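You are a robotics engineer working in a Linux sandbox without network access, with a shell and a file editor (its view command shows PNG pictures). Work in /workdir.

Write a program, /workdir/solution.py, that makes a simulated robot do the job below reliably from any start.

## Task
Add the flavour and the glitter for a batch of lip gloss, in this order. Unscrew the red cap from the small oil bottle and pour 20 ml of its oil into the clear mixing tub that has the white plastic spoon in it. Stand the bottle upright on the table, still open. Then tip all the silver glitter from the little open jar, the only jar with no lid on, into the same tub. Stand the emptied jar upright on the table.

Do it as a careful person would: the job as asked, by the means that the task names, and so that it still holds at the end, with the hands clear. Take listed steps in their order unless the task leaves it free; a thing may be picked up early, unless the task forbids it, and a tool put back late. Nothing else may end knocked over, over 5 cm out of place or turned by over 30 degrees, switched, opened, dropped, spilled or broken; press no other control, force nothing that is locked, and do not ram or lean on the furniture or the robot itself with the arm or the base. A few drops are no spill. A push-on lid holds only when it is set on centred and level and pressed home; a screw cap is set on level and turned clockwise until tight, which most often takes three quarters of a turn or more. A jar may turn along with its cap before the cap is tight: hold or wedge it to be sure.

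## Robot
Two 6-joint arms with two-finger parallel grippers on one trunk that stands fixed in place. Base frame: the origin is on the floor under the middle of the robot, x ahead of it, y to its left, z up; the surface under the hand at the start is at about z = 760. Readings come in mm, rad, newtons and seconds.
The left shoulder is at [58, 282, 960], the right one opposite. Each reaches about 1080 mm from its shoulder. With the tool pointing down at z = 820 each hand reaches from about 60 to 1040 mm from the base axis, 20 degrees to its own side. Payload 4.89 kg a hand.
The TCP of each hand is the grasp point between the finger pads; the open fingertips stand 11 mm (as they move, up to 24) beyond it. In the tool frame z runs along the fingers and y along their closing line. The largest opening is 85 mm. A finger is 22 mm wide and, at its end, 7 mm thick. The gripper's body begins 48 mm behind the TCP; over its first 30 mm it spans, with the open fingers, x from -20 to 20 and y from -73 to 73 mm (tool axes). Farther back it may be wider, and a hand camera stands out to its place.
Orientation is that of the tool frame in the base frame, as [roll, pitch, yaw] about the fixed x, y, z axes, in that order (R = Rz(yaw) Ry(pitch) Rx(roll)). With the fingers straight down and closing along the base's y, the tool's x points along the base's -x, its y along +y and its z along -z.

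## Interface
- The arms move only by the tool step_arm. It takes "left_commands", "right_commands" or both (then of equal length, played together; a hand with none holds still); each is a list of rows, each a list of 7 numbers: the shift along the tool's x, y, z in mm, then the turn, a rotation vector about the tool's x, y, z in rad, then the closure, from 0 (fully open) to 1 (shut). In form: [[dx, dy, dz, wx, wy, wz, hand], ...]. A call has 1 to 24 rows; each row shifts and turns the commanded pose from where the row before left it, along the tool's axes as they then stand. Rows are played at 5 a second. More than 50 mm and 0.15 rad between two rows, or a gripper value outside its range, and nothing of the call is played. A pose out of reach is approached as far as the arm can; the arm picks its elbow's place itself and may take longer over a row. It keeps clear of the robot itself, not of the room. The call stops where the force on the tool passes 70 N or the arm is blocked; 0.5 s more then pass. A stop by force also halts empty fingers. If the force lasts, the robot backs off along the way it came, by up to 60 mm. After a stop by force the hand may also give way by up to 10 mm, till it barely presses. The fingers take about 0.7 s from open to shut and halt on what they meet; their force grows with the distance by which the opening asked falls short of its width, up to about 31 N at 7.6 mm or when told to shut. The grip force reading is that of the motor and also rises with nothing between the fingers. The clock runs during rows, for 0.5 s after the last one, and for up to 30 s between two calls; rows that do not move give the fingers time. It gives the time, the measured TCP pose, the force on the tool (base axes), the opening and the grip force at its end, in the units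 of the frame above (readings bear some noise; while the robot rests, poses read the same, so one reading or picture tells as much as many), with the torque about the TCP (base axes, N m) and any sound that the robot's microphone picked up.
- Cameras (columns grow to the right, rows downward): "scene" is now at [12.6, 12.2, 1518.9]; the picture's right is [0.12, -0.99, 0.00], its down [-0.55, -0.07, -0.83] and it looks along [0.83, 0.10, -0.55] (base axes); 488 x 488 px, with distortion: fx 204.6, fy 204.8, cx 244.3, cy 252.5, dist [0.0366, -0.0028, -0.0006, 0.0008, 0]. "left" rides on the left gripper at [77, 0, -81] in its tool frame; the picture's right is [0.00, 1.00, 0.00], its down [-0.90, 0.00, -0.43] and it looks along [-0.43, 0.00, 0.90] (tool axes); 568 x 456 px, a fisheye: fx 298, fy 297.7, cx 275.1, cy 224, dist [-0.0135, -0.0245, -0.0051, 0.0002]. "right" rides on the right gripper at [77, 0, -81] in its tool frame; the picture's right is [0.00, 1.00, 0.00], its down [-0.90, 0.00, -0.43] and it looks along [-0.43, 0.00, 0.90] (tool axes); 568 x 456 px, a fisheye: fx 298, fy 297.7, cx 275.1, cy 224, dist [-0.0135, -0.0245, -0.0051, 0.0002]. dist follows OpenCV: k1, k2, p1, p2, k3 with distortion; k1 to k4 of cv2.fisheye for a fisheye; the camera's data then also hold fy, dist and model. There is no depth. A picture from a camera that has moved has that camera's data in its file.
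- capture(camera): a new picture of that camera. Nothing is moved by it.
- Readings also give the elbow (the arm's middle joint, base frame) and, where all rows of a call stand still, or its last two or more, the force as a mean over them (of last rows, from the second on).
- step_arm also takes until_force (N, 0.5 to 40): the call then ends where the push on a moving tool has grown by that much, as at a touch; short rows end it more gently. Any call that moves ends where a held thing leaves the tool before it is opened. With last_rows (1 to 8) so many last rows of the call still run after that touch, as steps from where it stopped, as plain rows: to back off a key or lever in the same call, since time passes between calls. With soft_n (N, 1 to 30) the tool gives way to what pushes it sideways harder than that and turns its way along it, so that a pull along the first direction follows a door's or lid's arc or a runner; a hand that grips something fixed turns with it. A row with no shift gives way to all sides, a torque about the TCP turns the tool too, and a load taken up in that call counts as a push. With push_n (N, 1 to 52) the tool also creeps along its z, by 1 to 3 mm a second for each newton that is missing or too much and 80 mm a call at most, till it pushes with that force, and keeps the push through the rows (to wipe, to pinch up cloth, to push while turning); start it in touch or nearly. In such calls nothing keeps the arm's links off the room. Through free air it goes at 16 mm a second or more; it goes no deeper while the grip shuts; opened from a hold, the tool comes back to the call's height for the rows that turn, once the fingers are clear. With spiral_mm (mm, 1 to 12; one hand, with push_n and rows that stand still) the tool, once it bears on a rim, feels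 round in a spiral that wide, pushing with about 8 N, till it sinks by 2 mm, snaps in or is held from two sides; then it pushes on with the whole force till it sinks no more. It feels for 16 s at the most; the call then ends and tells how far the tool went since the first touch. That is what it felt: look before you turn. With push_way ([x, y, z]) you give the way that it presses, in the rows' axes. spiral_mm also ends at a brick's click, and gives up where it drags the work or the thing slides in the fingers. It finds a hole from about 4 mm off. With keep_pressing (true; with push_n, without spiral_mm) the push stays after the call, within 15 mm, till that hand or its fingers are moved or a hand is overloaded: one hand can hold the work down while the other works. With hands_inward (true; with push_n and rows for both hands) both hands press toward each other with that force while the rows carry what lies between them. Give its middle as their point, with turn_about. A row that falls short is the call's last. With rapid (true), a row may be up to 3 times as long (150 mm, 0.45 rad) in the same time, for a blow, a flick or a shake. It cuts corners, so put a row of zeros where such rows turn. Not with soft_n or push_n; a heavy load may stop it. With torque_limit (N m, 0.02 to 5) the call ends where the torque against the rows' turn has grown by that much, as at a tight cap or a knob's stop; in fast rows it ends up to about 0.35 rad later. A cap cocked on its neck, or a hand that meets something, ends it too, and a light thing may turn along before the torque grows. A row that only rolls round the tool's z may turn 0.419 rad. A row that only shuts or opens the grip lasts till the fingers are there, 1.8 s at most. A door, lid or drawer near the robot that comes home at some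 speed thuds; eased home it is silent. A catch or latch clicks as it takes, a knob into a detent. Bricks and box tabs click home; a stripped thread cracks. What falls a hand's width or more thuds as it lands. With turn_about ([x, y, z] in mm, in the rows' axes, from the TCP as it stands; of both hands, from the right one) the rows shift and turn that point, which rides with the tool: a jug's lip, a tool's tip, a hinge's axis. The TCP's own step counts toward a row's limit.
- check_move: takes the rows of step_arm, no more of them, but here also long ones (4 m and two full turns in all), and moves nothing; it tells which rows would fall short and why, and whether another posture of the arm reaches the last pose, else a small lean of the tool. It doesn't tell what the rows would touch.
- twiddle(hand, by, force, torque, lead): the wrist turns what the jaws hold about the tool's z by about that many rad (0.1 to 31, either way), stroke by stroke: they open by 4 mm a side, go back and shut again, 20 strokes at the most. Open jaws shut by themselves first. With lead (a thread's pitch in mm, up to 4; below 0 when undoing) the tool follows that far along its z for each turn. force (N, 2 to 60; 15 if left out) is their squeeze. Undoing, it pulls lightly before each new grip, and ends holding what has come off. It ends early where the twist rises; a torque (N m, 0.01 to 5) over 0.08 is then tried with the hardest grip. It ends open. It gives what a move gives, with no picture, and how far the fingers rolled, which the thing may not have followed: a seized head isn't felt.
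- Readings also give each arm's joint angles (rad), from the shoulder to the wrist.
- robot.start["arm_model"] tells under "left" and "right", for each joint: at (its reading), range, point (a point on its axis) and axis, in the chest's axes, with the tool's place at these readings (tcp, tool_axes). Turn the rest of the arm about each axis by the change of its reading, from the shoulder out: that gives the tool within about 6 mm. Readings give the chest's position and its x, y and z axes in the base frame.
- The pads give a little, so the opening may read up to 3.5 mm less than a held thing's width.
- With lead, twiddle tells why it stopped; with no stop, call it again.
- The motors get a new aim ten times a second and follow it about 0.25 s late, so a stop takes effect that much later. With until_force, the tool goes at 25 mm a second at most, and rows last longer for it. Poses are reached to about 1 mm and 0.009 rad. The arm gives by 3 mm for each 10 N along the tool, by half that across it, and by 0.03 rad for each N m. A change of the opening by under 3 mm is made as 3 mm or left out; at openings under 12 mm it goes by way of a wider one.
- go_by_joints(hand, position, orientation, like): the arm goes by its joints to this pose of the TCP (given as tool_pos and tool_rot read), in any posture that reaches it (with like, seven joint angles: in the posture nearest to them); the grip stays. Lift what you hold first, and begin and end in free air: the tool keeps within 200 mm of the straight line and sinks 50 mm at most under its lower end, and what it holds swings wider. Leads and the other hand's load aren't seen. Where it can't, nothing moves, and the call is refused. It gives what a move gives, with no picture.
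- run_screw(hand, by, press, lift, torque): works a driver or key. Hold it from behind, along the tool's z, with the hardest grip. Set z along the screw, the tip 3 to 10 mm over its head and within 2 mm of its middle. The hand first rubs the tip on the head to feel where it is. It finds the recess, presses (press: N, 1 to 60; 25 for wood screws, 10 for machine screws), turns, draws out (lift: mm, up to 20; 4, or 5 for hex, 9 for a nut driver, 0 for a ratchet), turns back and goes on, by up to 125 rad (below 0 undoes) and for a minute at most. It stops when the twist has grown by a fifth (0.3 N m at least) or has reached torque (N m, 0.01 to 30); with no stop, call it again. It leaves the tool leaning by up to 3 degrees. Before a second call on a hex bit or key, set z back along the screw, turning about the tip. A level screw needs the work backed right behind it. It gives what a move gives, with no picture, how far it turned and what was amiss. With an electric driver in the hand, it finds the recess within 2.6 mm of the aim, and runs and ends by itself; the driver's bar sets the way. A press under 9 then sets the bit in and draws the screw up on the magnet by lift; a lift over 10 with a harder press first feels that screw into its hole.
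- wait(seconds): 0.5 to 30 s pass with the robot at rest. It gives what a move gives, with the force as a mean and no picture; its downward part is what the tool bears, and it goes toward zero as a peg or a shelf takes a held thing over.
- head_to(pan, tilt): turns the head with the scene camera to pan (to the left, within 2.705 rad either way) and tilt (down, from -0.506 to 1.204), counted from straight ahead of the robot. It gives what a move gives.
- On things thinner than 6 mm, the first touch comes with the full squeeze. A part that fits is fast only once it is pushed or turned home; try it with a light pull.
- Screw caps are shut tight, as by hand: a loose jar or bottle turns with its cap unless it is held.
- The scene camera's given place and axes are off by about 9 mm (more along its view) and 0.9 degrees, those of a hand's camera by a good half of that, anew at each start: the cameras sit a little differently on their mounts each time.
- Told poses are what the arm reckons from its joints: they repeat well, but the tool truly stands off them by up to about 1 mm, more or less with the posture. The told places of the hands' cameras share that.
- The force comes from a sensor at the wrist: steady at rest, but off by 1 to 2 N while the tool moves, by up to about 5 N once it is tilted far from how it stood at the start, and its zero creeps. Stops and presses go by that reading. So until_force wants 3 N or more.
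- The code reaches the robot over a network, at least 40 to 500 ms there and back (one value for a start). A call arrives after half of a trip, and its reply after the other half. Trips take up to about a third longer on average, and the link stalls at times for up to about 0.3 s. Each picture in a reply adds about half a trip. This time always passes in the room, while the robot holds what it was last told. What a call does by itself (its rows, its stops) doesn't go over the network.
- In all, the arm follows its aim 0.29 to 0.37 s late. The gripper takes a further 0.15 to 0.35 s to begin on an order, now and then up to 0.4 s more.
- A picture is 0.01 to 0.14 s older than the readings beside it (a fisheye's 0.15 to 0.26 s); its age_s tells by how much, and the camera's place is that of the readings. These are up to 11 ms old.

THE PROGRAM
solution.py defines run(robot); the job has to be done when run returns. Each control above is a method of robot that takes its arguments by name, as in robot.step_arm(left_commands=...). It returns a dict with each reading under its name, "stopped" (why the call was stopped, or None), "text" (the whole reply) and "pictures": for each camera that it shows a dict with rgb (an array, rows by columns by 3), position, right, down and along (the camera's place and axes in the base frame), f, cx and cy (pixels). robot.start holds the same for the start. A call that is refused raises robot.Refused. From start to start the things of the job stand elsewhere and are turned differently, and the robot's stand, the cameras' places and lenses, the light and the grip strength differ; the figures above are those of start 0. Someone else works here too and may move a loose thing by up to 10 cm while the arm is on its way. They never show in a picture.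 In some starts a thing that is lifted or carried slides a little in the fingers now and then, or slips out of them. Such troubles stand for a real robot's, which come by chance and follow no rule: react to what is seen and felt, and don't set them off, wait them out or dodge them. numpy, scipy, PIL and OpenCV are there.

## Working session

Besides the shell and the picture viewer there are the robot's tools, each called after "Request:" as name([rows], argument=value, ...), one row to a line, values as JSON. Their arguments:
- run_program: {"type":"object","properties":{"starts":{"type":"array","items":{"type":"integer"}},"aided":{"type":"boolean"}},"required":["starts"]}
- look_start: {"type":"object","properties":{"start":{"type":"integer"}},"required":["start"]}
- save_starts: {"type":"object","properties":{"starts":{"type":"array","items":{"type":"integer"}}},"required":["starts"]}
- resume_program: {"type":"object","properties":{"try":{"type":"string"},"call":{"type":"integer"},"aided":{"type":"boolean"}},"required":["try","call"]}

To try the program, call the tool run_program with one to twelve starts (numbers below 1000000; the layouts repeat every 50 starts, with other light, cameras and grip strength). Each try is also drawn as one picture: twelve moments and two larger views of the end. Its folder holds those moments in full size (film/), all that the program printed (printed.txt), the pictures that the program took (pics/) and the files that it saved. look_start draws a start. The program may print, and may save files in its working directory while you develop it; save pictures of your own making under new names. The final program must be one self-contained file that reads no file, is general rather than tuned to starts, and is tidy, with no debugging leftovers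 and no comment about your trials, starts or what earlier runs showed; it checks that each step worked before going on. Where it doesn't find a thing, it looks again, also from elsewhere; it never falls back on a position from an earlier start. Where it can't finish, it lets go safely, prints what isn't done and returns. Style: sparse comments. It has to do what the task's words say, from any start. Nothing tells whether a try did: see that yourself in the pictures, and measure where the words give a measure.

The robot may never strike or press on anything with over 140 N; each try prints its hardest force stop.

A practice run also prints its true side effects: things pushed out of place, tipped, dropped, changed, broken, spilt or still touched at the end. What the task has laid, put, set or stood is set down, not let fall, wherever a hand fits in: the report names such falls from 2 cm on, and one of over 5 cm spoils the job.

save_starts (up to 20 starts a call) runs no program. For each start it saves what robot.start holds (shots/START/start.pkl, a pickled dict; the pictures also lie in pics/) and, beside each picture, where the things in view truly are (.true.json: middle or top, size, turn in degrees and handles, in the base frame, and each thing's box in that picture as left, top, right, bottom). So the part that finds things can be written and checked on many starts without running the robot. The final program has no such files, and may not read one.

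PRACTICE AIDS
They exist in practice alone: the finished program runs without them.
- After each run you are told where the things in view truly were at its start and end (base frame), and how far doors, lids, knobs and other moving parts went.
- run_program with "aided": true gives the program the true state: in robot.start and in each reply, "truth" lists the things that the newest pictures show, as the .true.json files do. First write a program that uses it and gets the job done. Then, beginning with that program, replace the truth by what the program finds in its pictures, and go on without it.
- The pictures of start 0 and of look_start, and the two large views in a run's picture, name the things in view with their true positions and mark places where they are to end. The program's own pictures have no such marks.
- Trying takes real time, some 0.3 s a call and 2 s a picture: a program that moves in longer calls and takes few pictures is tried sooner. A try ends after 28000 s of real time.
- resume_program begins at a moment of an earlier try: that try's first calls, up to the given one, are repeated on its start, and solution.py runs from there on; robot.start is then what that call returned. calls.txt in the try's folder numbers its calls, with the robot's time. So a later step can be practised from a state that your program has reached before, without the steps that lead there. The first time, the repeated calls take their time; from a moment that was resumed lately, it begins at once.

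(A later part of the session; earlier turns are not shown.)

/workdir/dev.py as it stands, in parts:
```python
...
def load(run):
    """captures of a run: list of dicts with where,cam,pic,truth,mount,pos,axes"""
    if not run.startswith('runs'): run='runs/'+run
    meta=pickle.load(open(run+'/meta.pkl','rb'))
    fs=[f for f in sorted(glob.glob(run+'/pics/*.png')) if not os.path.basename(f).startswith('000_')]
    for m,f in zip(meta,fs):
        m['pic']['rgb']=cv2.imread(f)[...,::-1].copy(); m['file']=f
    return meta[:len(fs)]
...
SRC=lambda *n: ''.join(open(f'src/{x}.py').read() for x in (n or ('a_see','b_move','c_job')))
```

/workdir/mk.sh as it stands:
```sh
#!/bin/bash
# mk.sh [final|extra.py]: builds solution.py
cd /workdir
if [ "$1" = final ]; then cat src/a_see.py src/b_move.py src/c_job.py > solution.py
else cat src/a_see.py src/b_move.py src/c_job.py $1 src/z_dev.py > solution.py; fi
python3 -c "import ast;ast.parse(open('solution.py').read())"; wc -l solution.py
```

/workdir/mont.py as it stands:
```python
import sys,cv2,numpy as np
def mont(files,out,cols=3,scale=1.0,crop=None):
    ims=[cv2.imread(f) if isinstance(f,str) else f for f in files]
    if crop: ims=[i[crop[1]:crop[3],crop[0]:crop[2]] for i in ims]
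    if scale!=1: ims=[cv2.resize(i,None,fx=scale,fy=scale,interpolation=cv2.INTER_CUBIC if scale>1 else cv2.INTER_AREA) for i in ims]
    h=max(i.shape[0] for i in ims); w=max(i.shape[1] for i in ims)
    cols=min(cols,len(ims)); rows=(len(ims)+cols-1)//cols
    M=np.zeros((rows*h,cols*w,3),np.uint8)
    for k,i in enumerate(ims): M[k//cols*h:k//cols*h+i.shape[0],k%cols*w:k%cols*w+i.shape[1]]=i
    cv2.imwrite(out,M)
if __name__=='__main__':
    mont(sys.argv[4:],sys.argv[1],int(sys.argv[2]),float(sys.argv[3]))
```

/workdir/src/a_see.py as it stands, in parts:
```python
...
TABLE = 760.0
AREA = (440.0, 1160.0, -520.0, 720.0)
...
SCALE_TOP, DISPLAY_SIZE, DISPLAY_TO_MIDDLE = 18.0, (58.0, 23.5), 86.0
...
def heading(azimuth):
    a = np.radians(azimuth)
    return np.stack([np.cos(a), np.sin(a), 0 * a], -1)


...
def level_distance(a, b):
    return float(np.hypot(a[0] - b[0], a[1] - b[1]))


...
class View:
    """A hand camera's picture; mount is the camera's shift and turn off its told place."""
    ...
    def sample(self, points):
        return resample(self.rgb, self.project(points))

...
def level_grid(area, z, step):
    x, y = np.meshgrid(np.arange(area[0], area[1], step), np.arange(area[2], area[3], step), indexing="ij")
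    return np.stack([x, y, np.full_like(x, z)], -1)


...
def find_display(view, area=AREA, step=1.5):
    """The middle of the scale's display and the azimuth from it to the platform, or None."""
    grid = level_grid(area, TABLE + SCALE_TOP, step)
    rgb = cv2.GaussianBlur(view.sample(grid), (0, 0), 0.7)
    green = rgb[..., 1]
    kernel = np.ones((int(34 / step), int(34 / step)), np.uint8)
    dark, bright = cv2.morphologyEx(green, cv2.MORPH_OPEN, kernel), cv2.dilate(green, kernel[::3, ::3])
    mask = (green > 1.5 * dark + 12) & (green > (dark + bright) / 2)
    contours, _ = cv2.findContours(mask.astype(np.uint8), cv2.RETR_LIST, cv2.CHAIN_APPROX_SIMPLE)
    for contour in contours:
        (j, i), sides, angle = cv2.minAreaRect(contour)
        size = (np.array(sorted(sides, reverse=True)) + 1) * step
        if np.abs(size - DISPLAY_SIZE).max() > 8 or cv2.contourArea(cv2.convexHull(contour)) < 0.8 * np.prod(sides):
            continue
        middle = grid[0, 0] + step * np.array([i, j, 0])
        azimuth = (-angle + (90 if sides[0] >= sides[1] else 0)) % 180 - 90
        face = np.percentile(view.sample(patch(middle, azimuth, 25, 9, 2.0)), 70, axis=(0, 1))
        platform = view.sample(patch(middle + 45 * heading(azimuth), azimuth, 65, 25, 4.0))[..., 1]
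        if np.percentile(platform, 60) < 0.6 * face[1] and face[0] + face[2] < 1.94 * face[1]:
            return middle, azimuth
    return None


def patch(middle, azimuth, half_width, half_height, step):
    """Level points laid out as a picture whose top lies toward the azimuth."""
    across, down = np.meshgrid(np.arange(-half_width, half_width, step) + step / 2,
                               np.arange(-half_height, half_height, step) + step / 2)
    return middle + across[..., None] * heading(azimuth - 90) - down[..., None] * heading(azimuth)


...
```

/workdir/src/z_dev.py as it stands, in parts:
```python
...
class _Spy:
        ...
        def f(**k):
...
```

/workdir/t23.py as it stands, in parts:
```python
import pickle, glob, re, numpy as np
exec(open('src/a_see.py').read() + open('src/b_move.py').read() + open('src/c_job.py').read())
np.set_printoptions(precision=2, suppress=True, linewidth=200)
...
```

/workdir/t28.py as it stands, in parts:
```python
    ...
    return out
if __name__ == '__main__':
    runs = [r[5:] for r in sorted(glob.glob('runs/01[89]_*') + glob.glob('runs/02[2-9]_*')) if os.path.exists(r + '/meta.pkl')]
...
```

```bash
cd /workdir && grep -n find_display runs/026_start3916/log.txt; ls runs/026_start3916/pics | sed -n 1,60p | tr '\n' ' '; cat dev.py; grep -h "find_display" runs/02[2-6]_*/log.txt | sed -E 's/.*\]\), //; s/\)//' | awk '{printf "%d\n", $1=="="?999:$1}' | sort -n | uniq -c
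```

```text
3:     = find_display (array([870.5 , 362.75, 778.  ]), 0.0)
106:     = find_display (array([898.683, 260.082, 778.   ]), 84.28940677642822)
000_left.json 000_left.png 000_right.json 000_right.png 000_scene.json 000_scene.png 003_left.json 003_left.png 007_right.json 007_right.png 011_right.json 011_right.png 015_left.json 015_left.png 018_left.json 018_left.png 020_left.json 020_left.png 022_left.json 022_left.png 030_left.json 030_left.png 032_left.json 032_left.png 035_left.json 035_left.png 039_left.json 039_left.png 042_left.json 042_left.png 052_right.json 052_right.png 055_right.json 055_right.png 058_right.json 058_right.png 060_right.json 060_right.png 103_left.json 103_left.png 106_left.json 106_left.png 112_left.json 112_left.png import pickle,glob,json,os,sys,time,numpy as np,cv2
from mont import mont
np.set_printoptions(precision=2,suppress=True,linewidth=200)
def load(run):
    """captures of a run: list of dicts with where,cam,pic,truth,mount,pos,axes"""
    if not run.startswith('runs'): run='runs/'+run
    meta=pickle.load(open(run+'/meta.pkl','rb'))
    fs=[f for f in sorted(glob.glob(run+'/pics/*.png')) if not os.path.basename(f).startswith('000_')]
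    for m,f in zip(meta,fs):
        m['pic']['rgb']=cv2.imread(f)[...,::-1].copy(); m['file']=f
    return meta[:len(fs)]
def tru(m,name,near=None):
    for t in m['truth'] or []:
        if t['name']==name and (name!='glitter jar' or t['centre'][1]<500): return t
def startpic(run,h):
    p=json.load(open(f'runs/{run}/pics/000_{h}.json')); p['rgb']=cv2.imread(f'runs/{run}/pics/000_{h}.png')[...,::-1].copy(); return p
SRC=lambda *n: ''.join(open(f'src/{x}.py').read() for x in (n or ('a_see','b_move','c_job')))
      5 -1
    388 0
      9 1
      1 84
```

View /workdir/runs/026_start3916/pics/106_left.png

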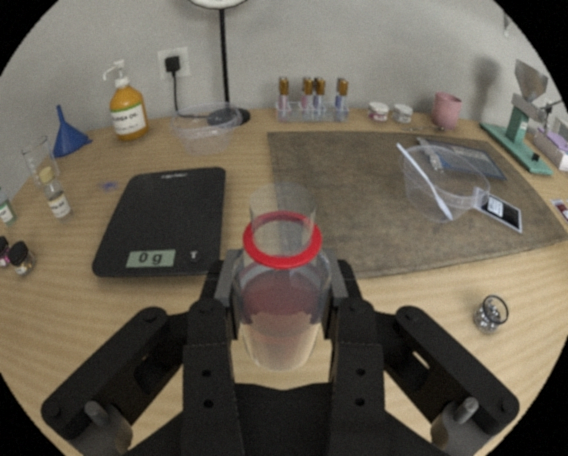

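```bash
cd /workdir && cat > t30.py <<'EOF'
from dev import *
exec(SRC('a_see'))
from multiprocessing import Pool
def cands(view, area, step):
    grid = level_grid(area, TABLE + SCALE_TOP, step)
    rgb = cv2.GaussianBlur(view.sample(grid), (0, 0), 0.7)
    green = rgb[..., 1]
    kernel = np.ones((int(34 / step), int(34 / step)), np.uint8)
    dark, bright = cv2.morphologyEx(green, cv2.MORPH_OPEN, kernel), cv2.dilate(green, kernel[::3, ::3])
    mask = (green > 1.5 * dark + 12) & (green > (dark + bright) / 2)
    contours, _ = cv2.findContours(mask.astype(np.uint8), cv2.RETR_LIST, cv2.CHAIN_APPROX_SIMPLE)
    for contour in contours:
        (j, i), sides, angle = cv2.minAreaRect(contour)
        size = (np.array(sorted(sides, reverse=True)) + 1) * step
        if np.abs(size - DISPLAY_SIZE).max() > 8 or cv2.contourArea(cv2.convexHull(contour)) < 0.8 * np.prod(sides):
            continue
        middle = grid[0, 0] + step * np.array([i, j, 0])
        azimuth = (-angle + (90 if sides[0] >= sides[1] else 0)) % 180 - 90
        fp = view.sample(patch(middle, azimuth, 25, 9, 2.0))
        face = np.percentile(fp, 70, axis=(0, 1))
        platform = view.sample(patch(middle + 45 * heading(azimuth), azimuth, 65, 25, 4.0))[..., 1]
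        if np.percentile(platform, 60) < 0.6 * face[1] and face[0] + face[2] < 1.94 * face[1]:
            ends=[np.percentile(view.sample(patch(middle + s*38 * heading(azimuth+90), azimuth, 4, 8, 2.0))[..., 1],70)/face[1] for s in (1,-1)]
            yield middle, azimuth, face[0]/face[1], face[2]/face[1], np.percentile(platform, 60)/face[1], *ends, np.percentile(fp[...,1],3)/face[1]
def do(run):
    out=[]
    try: ms=load(run)
    except Exception as e: return out
    ref=None
    for m in ms:
        if m['cam']!='left': continue
        v=View(m['pic'],m['mount'] if m['mount'] is not None else np.zeros(6))
        used = m['where'].endswith('weigh') or m['where'].endswith('weigh>release') or ref is None
        for c in cands(v,AREA,1.5 if ref is None else 1.0):
            if ref is None: ref=c[0]
            out.append((run,m['file'][-12:],used,level_distance(c[0],ref)<25,*c[1:]))
    return out
if __name__=='__main__':
    with Pool(6) as p: res=sum(p.map(do,sorted(glob.glob('runs/02[2-6]_*'))),[])
    pickle.dump(res,open('t30.pkl','wb'))
    for name,sel in (('true used',lambda r:r[2] and r[3]),('true other',lambda r:not r[2] and r[3]),('false',lambda r:not r[3])):
        a=np.array([r[4:] for r in res if sel(r)]); print(name,len(a)); print(np.percentile(a,[0,1,50,99,100],axis=0))
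    for r in [r for r in res if not r[3]][:25]: print(r[0],r[1],r[2],np.array(r[4:]))
EOF
nproc; time python3 t30.py
```

```text
2
true used 289
[[-1.68  0.83  0.84  0.27  0.23  0.25  0.17]
 [-1.03  0.85  0.85  0.27  0.25  0.25  0.19]
 [ 0.    0.92  0.92  0.3   0.29  0.31  0.32]
 [ 1.33  0.99  0.97  0.34  0.33  0.38  0.52]
 [ 1.64  1.    1.01  0.35  0.34  0.41  0.55]]
true other 569
[[-1.74  0.85  0.83  0.24  0.    0.25  0.  ]
 [-1.34  0.86  0.85  0.27  0.    0.25  0.  ]
 [ 0.    0.92  0.93  0.34  0.32  0.33  0.37]
 [ 1.68  0.99  0.97  0.44  0.43  0.42  0.63]
 [ 1.91  1.01  0.98  0.49  0.45  0.79  0.68]]
false 12
[[-90.     1.06   0.73   0.31   0.19   0.15   0.08]
 [-90.     1.06   0.74   0.31   0.19   0.15   0.08]
 [ 28.32   1.09   0.82   0.5    0.34   0.91   0.29]
 [ 83.29   1.17   0.86   0.6    1.35   1.17   0.97]
 [ 88.03   1.17   0.86   0.6    1.37   1.18   0.97]]
runs/022_start617 149_left.png True [15.78  1.08  0.83  0.31  0.29  1.12  0.29]
runs/022_start718 010_left.png False [-17.53   1.09   0.84   0.42   1.24   1.08   0.29]
runs/023_start251 014_left.png False [-90.     1.06   0.86   0.48   0.99   1.01   0.97]
runs/024_start1262 115_left.png True [44.31  1.08  0.82  0.52  0.21  0.21  0.18]
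runs/024_start1262 147_left.png True [40.97  1.07  0.82  0.6   0.21  0.15  0.08]
runs/025_start251 018_left.png False [-90.     1.07   0.86   0.47   1.     1.02   0.96]
runs/025_start2526 140_left.png False [-5.04  1.12  0.81  0.59  0.39  0.81  0.77]
runs/025_start655 129_left.png False [45.    1.13  0.8   0.54  0.22  0.17  0.17]
runs/025_start718 014_left.png False [-17.53   1.07   0.84   0.48   1.37   1.18   0.31]
runs/026_start3000 111_left.png True [45.    1.17  0.73  0.59  0.19  0.17  0.09]
runs/026_start3611 149_left.png True [40.86  1.17  0.77  0.57  0.21  0.16  0.1 ]
runs/026_start3916 106_left.png True [88.03  1.15  0.76  0.33  0.72  1.05  0.55]
real	3m47.960s
user	6m6.132s
sys	1m12.996s
```

```bash
cd /workdir && python3 -c "
import pickle,numpy as np
res=pickle.load(open('t30.pkl','rb'))
d={}
for r in res:
    if r[2] and r[3]: d.setdefault(r[0],[]).append(r[5]+r[6])
print(np.round(sorted(max(v) for v in d.values()),2))
"; grep -c "find_display None" runs/02[2-6]_*/log.txt | grep -v ":0"; grep -c "read_grams None" runs/02[2-6]_*/log.txt | grep -v ":0"
```

```text
[1.79 1.79 1.79 1.8  1.8  1.8  1.8  1.81 1.81 1.81 1.81 1.82 1.82 1.82
 1.82 1.82 1.82 1.82 1.83 1.83 1.83 1.83 1.83 1.84 1.84 1.84 1.84 1.84
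 1.84 1.84 1.84 1.84 1.85 1.85 1.85 1.85 1.85 1.85 1.85 1.85 1.85 1.86
 1.86 1.86 1.86 1.86 1.86 1.86 1.86 1.86 1.87 1.87 1.87 1.87 1.87 1.87
 1.88 1.88 1.88 1.88]
```

```bash
cd /workdir && python3 - <<'EOF'
p='src/a_see.py'; s=open(p).read()
old=s[s.index("        platform = view.sample(patch(middle + 45"):s.index("            return middle, azimuth\n")]
new='''        body = [patch(middle + side * heading(azimuth + 90), azimuth, 4, 8, 2.0) for side in (38, -38)]
        body.append(patch(middle + 45 * heading(azimuth), azimuth, 65, 25, 4.0))
        in_black_body = all(np.percentile(view.sample(part)[..., 1], 60) < 0.52 * face[1] for part in body)
        if in_black_body and face[0] < 1.07 * face[1] and face[0] + face[2] < 1.94 * face[1]:
'''
open(p,'w').write(s.replace(old,new))
EOF
cat > t31.py <<'EOF'
from dev import *
exec(SRC('a_see'))
from multiprocessing import Pool
res=pickle.load(open('t30.pkl','rb'))
def do(run):
    out=[]; want={r[1] for r in res if r[0]==run and (r[2] or not r[3])}; ref=None
    for m in load(run):
        if m['file'][-12:] in want and m['cam']=='left':
            v=View(m['pic'],m['mount']); f=find_display(v,AREA,1.5 if ref is None else 1.0)
            if ref is None: ref=f[0]
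            had=any(r[0]==run and r[1]==m['file'][-12:] and r[3] for r in res)
            out.append((had, None if f is None else bool(level_distance(f[0],ref)<25)))
    return out
if __name__=='__main__':
    from collections import Counter
    with Pool(2) as p: print(Counter(sum(p.map(do,sorted(glob.glob('runs/02[2-6]_*'))),[])))
EOF
time python3 t31.py; for s in 3000 3206 3307 3611; do echo == $s; grep -B3 -E "take>stand>move|take>stand>hover>travel" runs/026_start$s/log.txt | cut -c1-130 | head -12; grep -c grasp\>grip runs/026_start$s/log.txt; done
```

```text
Counter({(True, True): 292, (False, None): 3})
== 3000
146.8 l pour_oil>come_over_tub>take>move n4 [909.6, 457.8, 853.4] w34.0 F[-2.1, -0.1, 0.6] 
  PIC 24 left pour_oil>come_over_tub>take>check_hold {}
     = fit_held (array([903.725, 457.723, 859.124]), array([-0.15 , -0.013,  0.989]))
148.5 l pour_oil>come_over_tub>take>stand>move n2 [914.0, 458.3, 852.9] w34.0 F[-1.8, -0.1, 0.6] 
5
== 3206
57.8 l uncap>hold_for_opening>take>move n4 [801.6, -37.6, 835.0] w35.7 F[-0.4, -0.4, -2.0] 
  PIC 11 left uncap>hold_for_opening>take>check_hold {}
     = fit_held (array([801.744, -37.256, 886.308]), array([0.001, 0.001, 1.   ]))
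64.7 l uncap>hold_for_opening>take>stand>hover>travel n23 [649.4, 278.3, 854.6] w35.7 F[-0.4, 1.0, -0.7] 
  PIC 12 left uncap>hold_for_opening>take>stand>hover>check_hold {}
     = fit_held (array([649.753, 278.404, 905.667]), array([ 0.   , -0.004,  1.   ]))
67.1 l uncap>hold_for_opening>take>stand>move n2 [649.2, 278.1, 829.9] w35.7 F[-0.4, 0.4, -0.8] 
5
== 3307
39.6 l uncap>hold_for_opening>take>move n4 [695.9, 226.4, 835.5] w34.4 F[-0.5, -1.1, -1.9] 
  PIC 11 left uncap>hold_for_opening>take>check_hold {}
     = fit_held (array([696.991, 226.3  , 867.791]), array([-0.   , -0.001,  1.   ]))
41.1 l uncap>hold_for_opening>take>stand>move n1 [694.7, 227.1, 835.0] w34.4 F[-0.2, -1.0, -1.7] 
5
== 3611
4
real	0m51.584s
user	1m22.166s
sys	0m14.847s
```

```bash
cd /workdir && sed -n 128,150p runs/026_start3000/log.txt | cut -c1-150; echo; grep -E "pour_glitter" runs/026_start3611/log.txt | cut -c1-150 | head -24; grep -n -A8 "pour_glitter>come_over_tub>take>grasp>grip" runs/026_start3000/log.txt | cut -c1-150 | head -24
```

```text
145.2 l pour_oil>come_over_tub>take>grasp>grip n1 [908.9, 457.8, 822.7] w34.8 F[-2.5, 0.7, 0.9] 
146.8 l pour_oil>come_over_tub>take>move n4 [909.6, 457.8, 853.4] w34.0 F[-2.1, -0.1, 0.6] 
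  PIC 24 left pour_oil>come_over_tub>take>check_hold {}
     = fit_held (array([903.725, 457.723, 859.124]), array([-0.15 , -0.013,  0.989]))
148.5 l pour_oil>come_over_tub>take>stand>move n2 [914.0, 458.3, 852.9] w34.0 F[-1.8, -0.1, 0.6] 
149.9 l pour_oil>come_over_tub>take>stand>touch_down>move n12 [914.2, 458.2, 850.6] w34.0 F[-2.3, 0.2, 1.1] stopped in row 3 (left hand): the force on
151.7 l pour_oil>come_over_tub>take>release>grip n1 [914.2, 458.2, 850.6] w85.2 F[-2.4, 0.1, 0.8] 
153.5 l pour_oil>come_over_tub>take>release>move n5 [788.5, 452.9, 910.7] w85.2 F[-3.0, 0.3, 1.7] 
  PIC 25 left pour_oil>come_over_tub>take>release {}
     = find_collar [908.541 459.17  858.18 ]
155.2 l pour_oil>come_over_tub>take>grasp>close_in>travel n2 [775.0, 452.8, 864.8] w85.2 F[-1.8, 0.2, 1.7] 
  PIC 26 left pour_oil>come_over_tub>take>grasp>close_in {}
     = find_collar [910.451 459.578 855.974]
157.1 l pour_oil>come_over_tub>take>grasp>close_in>move n4 [862.0, 456.7, 837.1] w85.2 F[-2.5, 0.2, 1.0] 
  PIC 27 left pour_oil>come_over_tub>take>grasp>close_in {}
     = find_collar [909.865 459.491 856.526]
158.8 l pour_oil>come_over_tub>take>grasp>close_in>move n2 [908.8, 459.9, 823.1] w85.2 F[-2.3, -0.2, 1.0] 
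  PIC 28 left pour_oil>come_over_tub>take>grasp>close_in {}
     = find_collar [909.926 459.706 856.522]
161.5 l pour_oil>come_over_tub>take>grasp>grip n1 [909.0, 460.0, 823.0] w34.5 F[-2.2, 0.1, 1.8] 
163.1 l pour_oil>come_over_tub>take>move n4 [908.8, 460.0, 853.4] w34.5 F[-2.3, -0.2, 0.0] 
  PIC 29 left pour_oil>come_over_tub>take>check_hold {}
     = fit_held (array([909.608, 460.578, 886.591]), array([ 0.001, -0.006,  1.   ]))

259.8 r pour_glitter>come_over_tub>take>grasp>close_in>travel n12 [654.8, -18.9, 846.1] w85.1 F[-0.7, 1.8, -1.1] 
  PIC 38 right pour_glitter>come_over_tub>take>grasp>close_in {}
263.2 r pour_glitter>come_over_tub>take>grasp>close_in>move n4 [704.6, 47.6, 804.2] w85.1 F[-0.7, 1.3, -1.5] 
  PIC 39 right pour_glitter>come_over_tub>take>grasp>close_in {}
265.8 r pour_glitter>come_over_tub>take>grasp>close_in>move n3 [733.6, 83.5, 782.0] w85.1 F[-1.0, 1.8, -1.9] 
  PIC 40 right pour_glitter>come_over_tub>take>grasp>close_in {}
268.6 r pour_glitter>come_over_tub>take>grasp>grip n1 [733.7, 83.2, 781.9] w40.6 F[-1.1, 1.9, -1.7] 
270.4 r pour_glitter>come_over_tub>take>move n4 [734.0, 83.3, 812.3] w40.6 F[-0.6, 1.7, -2.2] 
  PIC 41 right pour_glitter>come_over_tub>take>check_hold {}
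274.2 l pour_glitter>come_over_tub>watch_tub>look_at>travel n8 [805.0, 190.3, 955.4] w85.1 F[-2.2, -2.4, -4.4] 
  PIC 42 left pour_glitter>come_over_tub>watch_tub>look_at {}
278.9 r pour_glitter>come_over_tub>travel n14 [900.5, -11.8, 924.9] w40.6 F[-1.1, 3.6, -1.3] 
  PIC 43 right pour_glitter>come_over_tub>check_hold {}
282.9 r pour_glitter>come_over_tub n11 [906.7, -20.4, 913.7] w40.6 F[-0.3, 3.3, -1.1] 
  PIC 44 left pour_glitter>come_over_tub {}
289.4 r pour_glitter n22 [904.8, -12.7, 932.2] w40.6 F[-0.7, 3.1, -1.6] 
292.8 l pour_glitter>wait n0 [805.2, 190.5, 955.9] w85.1 F[-1.8, -2.8, -4.4] 
298.6 r pour_glitter n24 [901.5, -12.7, 891.2] w40.6 F[-0.5, 3.0, -1.4] 
299.8 r pour_glitter n1 [901.4, -11.9, 890.0] w40.6 F[-0.8, 3.6, -1.1] 
302.6 l pour_glitter>park>travel n8 [559.1, 430.1, 1049.4] w85.1 F[-1.8, -0.1, -3.3] 
308.8 r pour_glitter>hover>travel n16 [741.6, 155.4, 831.4] w40.6 F[-0.8, 1.9, -2.0] 
  PIC 45 right pour_glitter>hover>check_hold {}
214:249.8 r pour_glitter>come_over_tub>take>grasp>grip n1 [658.1, -9.3, 782.3] w40.0 F[-5.9, -0.4, -1.8] 
215-251.4 r pour_glitter>come_over_tub>take>move n4 [657.5, -9.0, 812.1] w40.0 F[-5.6, 0.0, -2.5] 
216-  PIC 46 right pour_glitter>come_over_tub>take>check_hold {}
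217-     = fit_held (array([661.46 ,  -9.856, 814.555]), array([-0.   ,  0.004,  1.   ]))
218-254.5 l pour_glitter>come_over_tub>watch_tub>look_at>travel n8 [809.2, 214.1, 990.8] w85.2 F[-1.2, 1.1, 0.2] 
219-  PIC 47 left pour_glitter>come_over_tub>watch_tub>look_at {}
220-     = find_tub [912.  48. 830.]
221-259.5 r pour_glitter>come_over_tub>travel n17 [904.7, 41.7, 926.3] w40.0 F[-7.8, -0.2, -1.6] 
222-  PIC 48 right pour_glitter>come_over_tub>check_hold {}
```

```bash
cd /workdir && sed -n 219,260p runs/026_start3000/log.txt | cut -c1-170; echo; tail -26 runs/026_start3611/log.txt | cut -c1-150
```

```text
  PIC 47 left pour_glitter>come_over_tub>watch_tub>look_at {}
     = find_tub [912.  48. 830.]
259.5 r pour_glitter>come_over_tub>travel n17 [904.7, 41.7, 926.3] w40.0 F[-7.8, -0.2, -1.6] 
  PIC 48 right pour_glitter>come_over_tub>check_hold {}
     = fit_held (array([907.064,  41.955, 929.656]), array([-0.337, -0.055,  0.94 ]))
262.9 r pour_glitter>come_over_tub n10 [909.9, 35.4, 913.0] w40.0 F[-7.5, -0.2, -2.4] 
  PIC 49 left pour_glitter>come_over_tub {}
     = find_tub [910.  46. 830.]
268.8 r pour_glitter n22 [907.8, 41.5, 933.5] w40.0 F[-7.4, -0.5, -1.7] 
271.9 l pour_glitter>wait n0 [810.0, 215.1, 989.9] w85.2 F[-0.4, 0.4, 1.3] 
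277.5 r pour_glitter n24 [905.4, 42.3, 892.1] w40.0 F[-7.6, 0.0, -1.6] 
280.0 l pour_glitter>park>travel n8 [560.0, 431.4, 1050.0] w85.2 F[-2.3, 0.4, 1.7] 
284.4 r pour_glitter>hover>travel n15 [696.2, 43.0, 830.3] w40.0 F[-5.5, -0.7, -1.7] 
  PIC 50 right pour_glitter>hover>check_hold {}
     = fit_held (array([699.595,  43.82 , 831.396]), array([-0.001, -0.003,  1.   ]))
     = glitter_share 0.0
286.7 r stand_jar>put_down>stand>move n2 [695.3, 42.0, 806.5] w40.0 F[-5.4, -0.9, -1.4] 
289.8 r stand_jar>put_down>stand>touch_down>move n20 [695.2, 42.1, 783.3] w40.0 F[-5.4, -0.7, -0.3] stopped in row 12 (right hand): the force on the tool changed by as mu
291.4 r stand_jar>put_down>release>grip n1 [695.1, 42.0, 783.2] w85.2 F[-5.8, -1.0, -1.4] 
293.2 r stand_jar>put_down>release>move n5 [593.9, -31.9, 846.0] w85.2 F[-5.2, -0.6, -1.8] 
  PIC 51 right stand_jar>put_down>release {}
     = find_jar (array([699.825,  44.037, 760.   ]), 0.9975720047950745)
297.2 r stand_jar>put_down>park>travel n12 [561.0, -430.4, 1050.1] w85.2 F[-5.3, 0.4, -1.5] 

     = fit_held (array([736.861,  86.978, 813.931]), array([ 0.001, -0.001,  1.   ]))
274.2 l pour_glitter>come_over_tub>watch_tub>look_at>travel n8 [805.0, 190.3, 955.4] w85.1 F[-2.2, -2.4, -4.4] 
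  PIC 42 left pour_glitter>come_over_tub>watch_tub>look_at {}
     = find_tub [910.  -6. 830.]
278.9 r pour_glitter>come_over_tub>travel n14 [900.5, -11.8, 924.9] w40.6 F[-1.1, 3.6, -1.3] 
  PIC 43 right pour_glitter>come_over_tub>check_hold {}
     = fit_held (array([903.947, -10.219, 928.539]), array([-0.335, -0.063,  0.94 ]))
282.9 r pour_glitter>come_over_tub n11 [906.7, -20.4, 913.7] w40.6 F[-0.3, 3.3, -1.1] 
  PIC 44 left pour_glitter>come_over_tub {}
     = find_tub [910.  -4. 830.]
289.4 r pour_glitter n22 [904.8, -12.7, 932.2] w40.6 F[-0.7, 3.1, -1.6] 
292.8 l pour_glitter>wait n0 [805.2, 190.5, 955.9] w85.1 F[-1.8, -2.8, -4.4] 
298.6 r pour_glitter n24 [901.5, -12.7, 891.2] w40.6 F[-0.5, 3.0, -1.4] 
299.8 r pour_glitter n1 [901.4, -11.9, 890.0] w40.6 F[-0.8, 3.6, -1.1] 
302.6 l pour_glitter>park>travel n8 [559.1, 430.1, 1049.4] w85.1 F[-1.8, -0.1, -3.3] 
308.8 r pour_glitter>hover>travel n16 [741.6, 155.4, 831.4] w40.6 F[-0.8, 1.9, -2.0] 
  PIC 45 right pour_glitter>hover>check_hold {}
     = fit_held (array([745.524, 158.486, 833.1  ]), array([ 0.003, -0.004,  1.   ]))
     = glitter_share 0.0
313.0 r stand_jar>put_down>stand>move n2 [742.3, 154.4, 806.2] w40.6 F[-0.8, 2.0, -1.7] 
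316.4 r stand_jar>put_down>stand>touch_down>move n21 [742.8, 154.9, 782.0] w40.6 F[-0.3, 2.1, -0.7] stopped in row 12 (right hand): the force on the t
318.4 r stand_jar>put_down>release>grip n1 [742.8, 154.9, 782.1] w85.1 F[-0.4, 2.2, -1.0] 
320.4 r stand_jar>put_down>release>move n5 [647.1, 74.0, 845.6] w85.1 F[-0.4, 2.7, -0.8] 
  PIC 46 right stand_jar>put_down>release {}
     = find_jar (array([747.447, 158.219, 760.   ]), 0.8356948802247643)
325.2 r stand_jar>put_down>park>travel n14 [561.1, -428.7, 1052.6] w85.1 F[-0.5, 3.7, -0.1] 
```

```bash
cd /workdir && ./mk.sh && awk 'length>120' src/[abc]*.py; mkdir -p bak/027 && cp src/*.py bak/027/
```

```text
1216 solution.py
```

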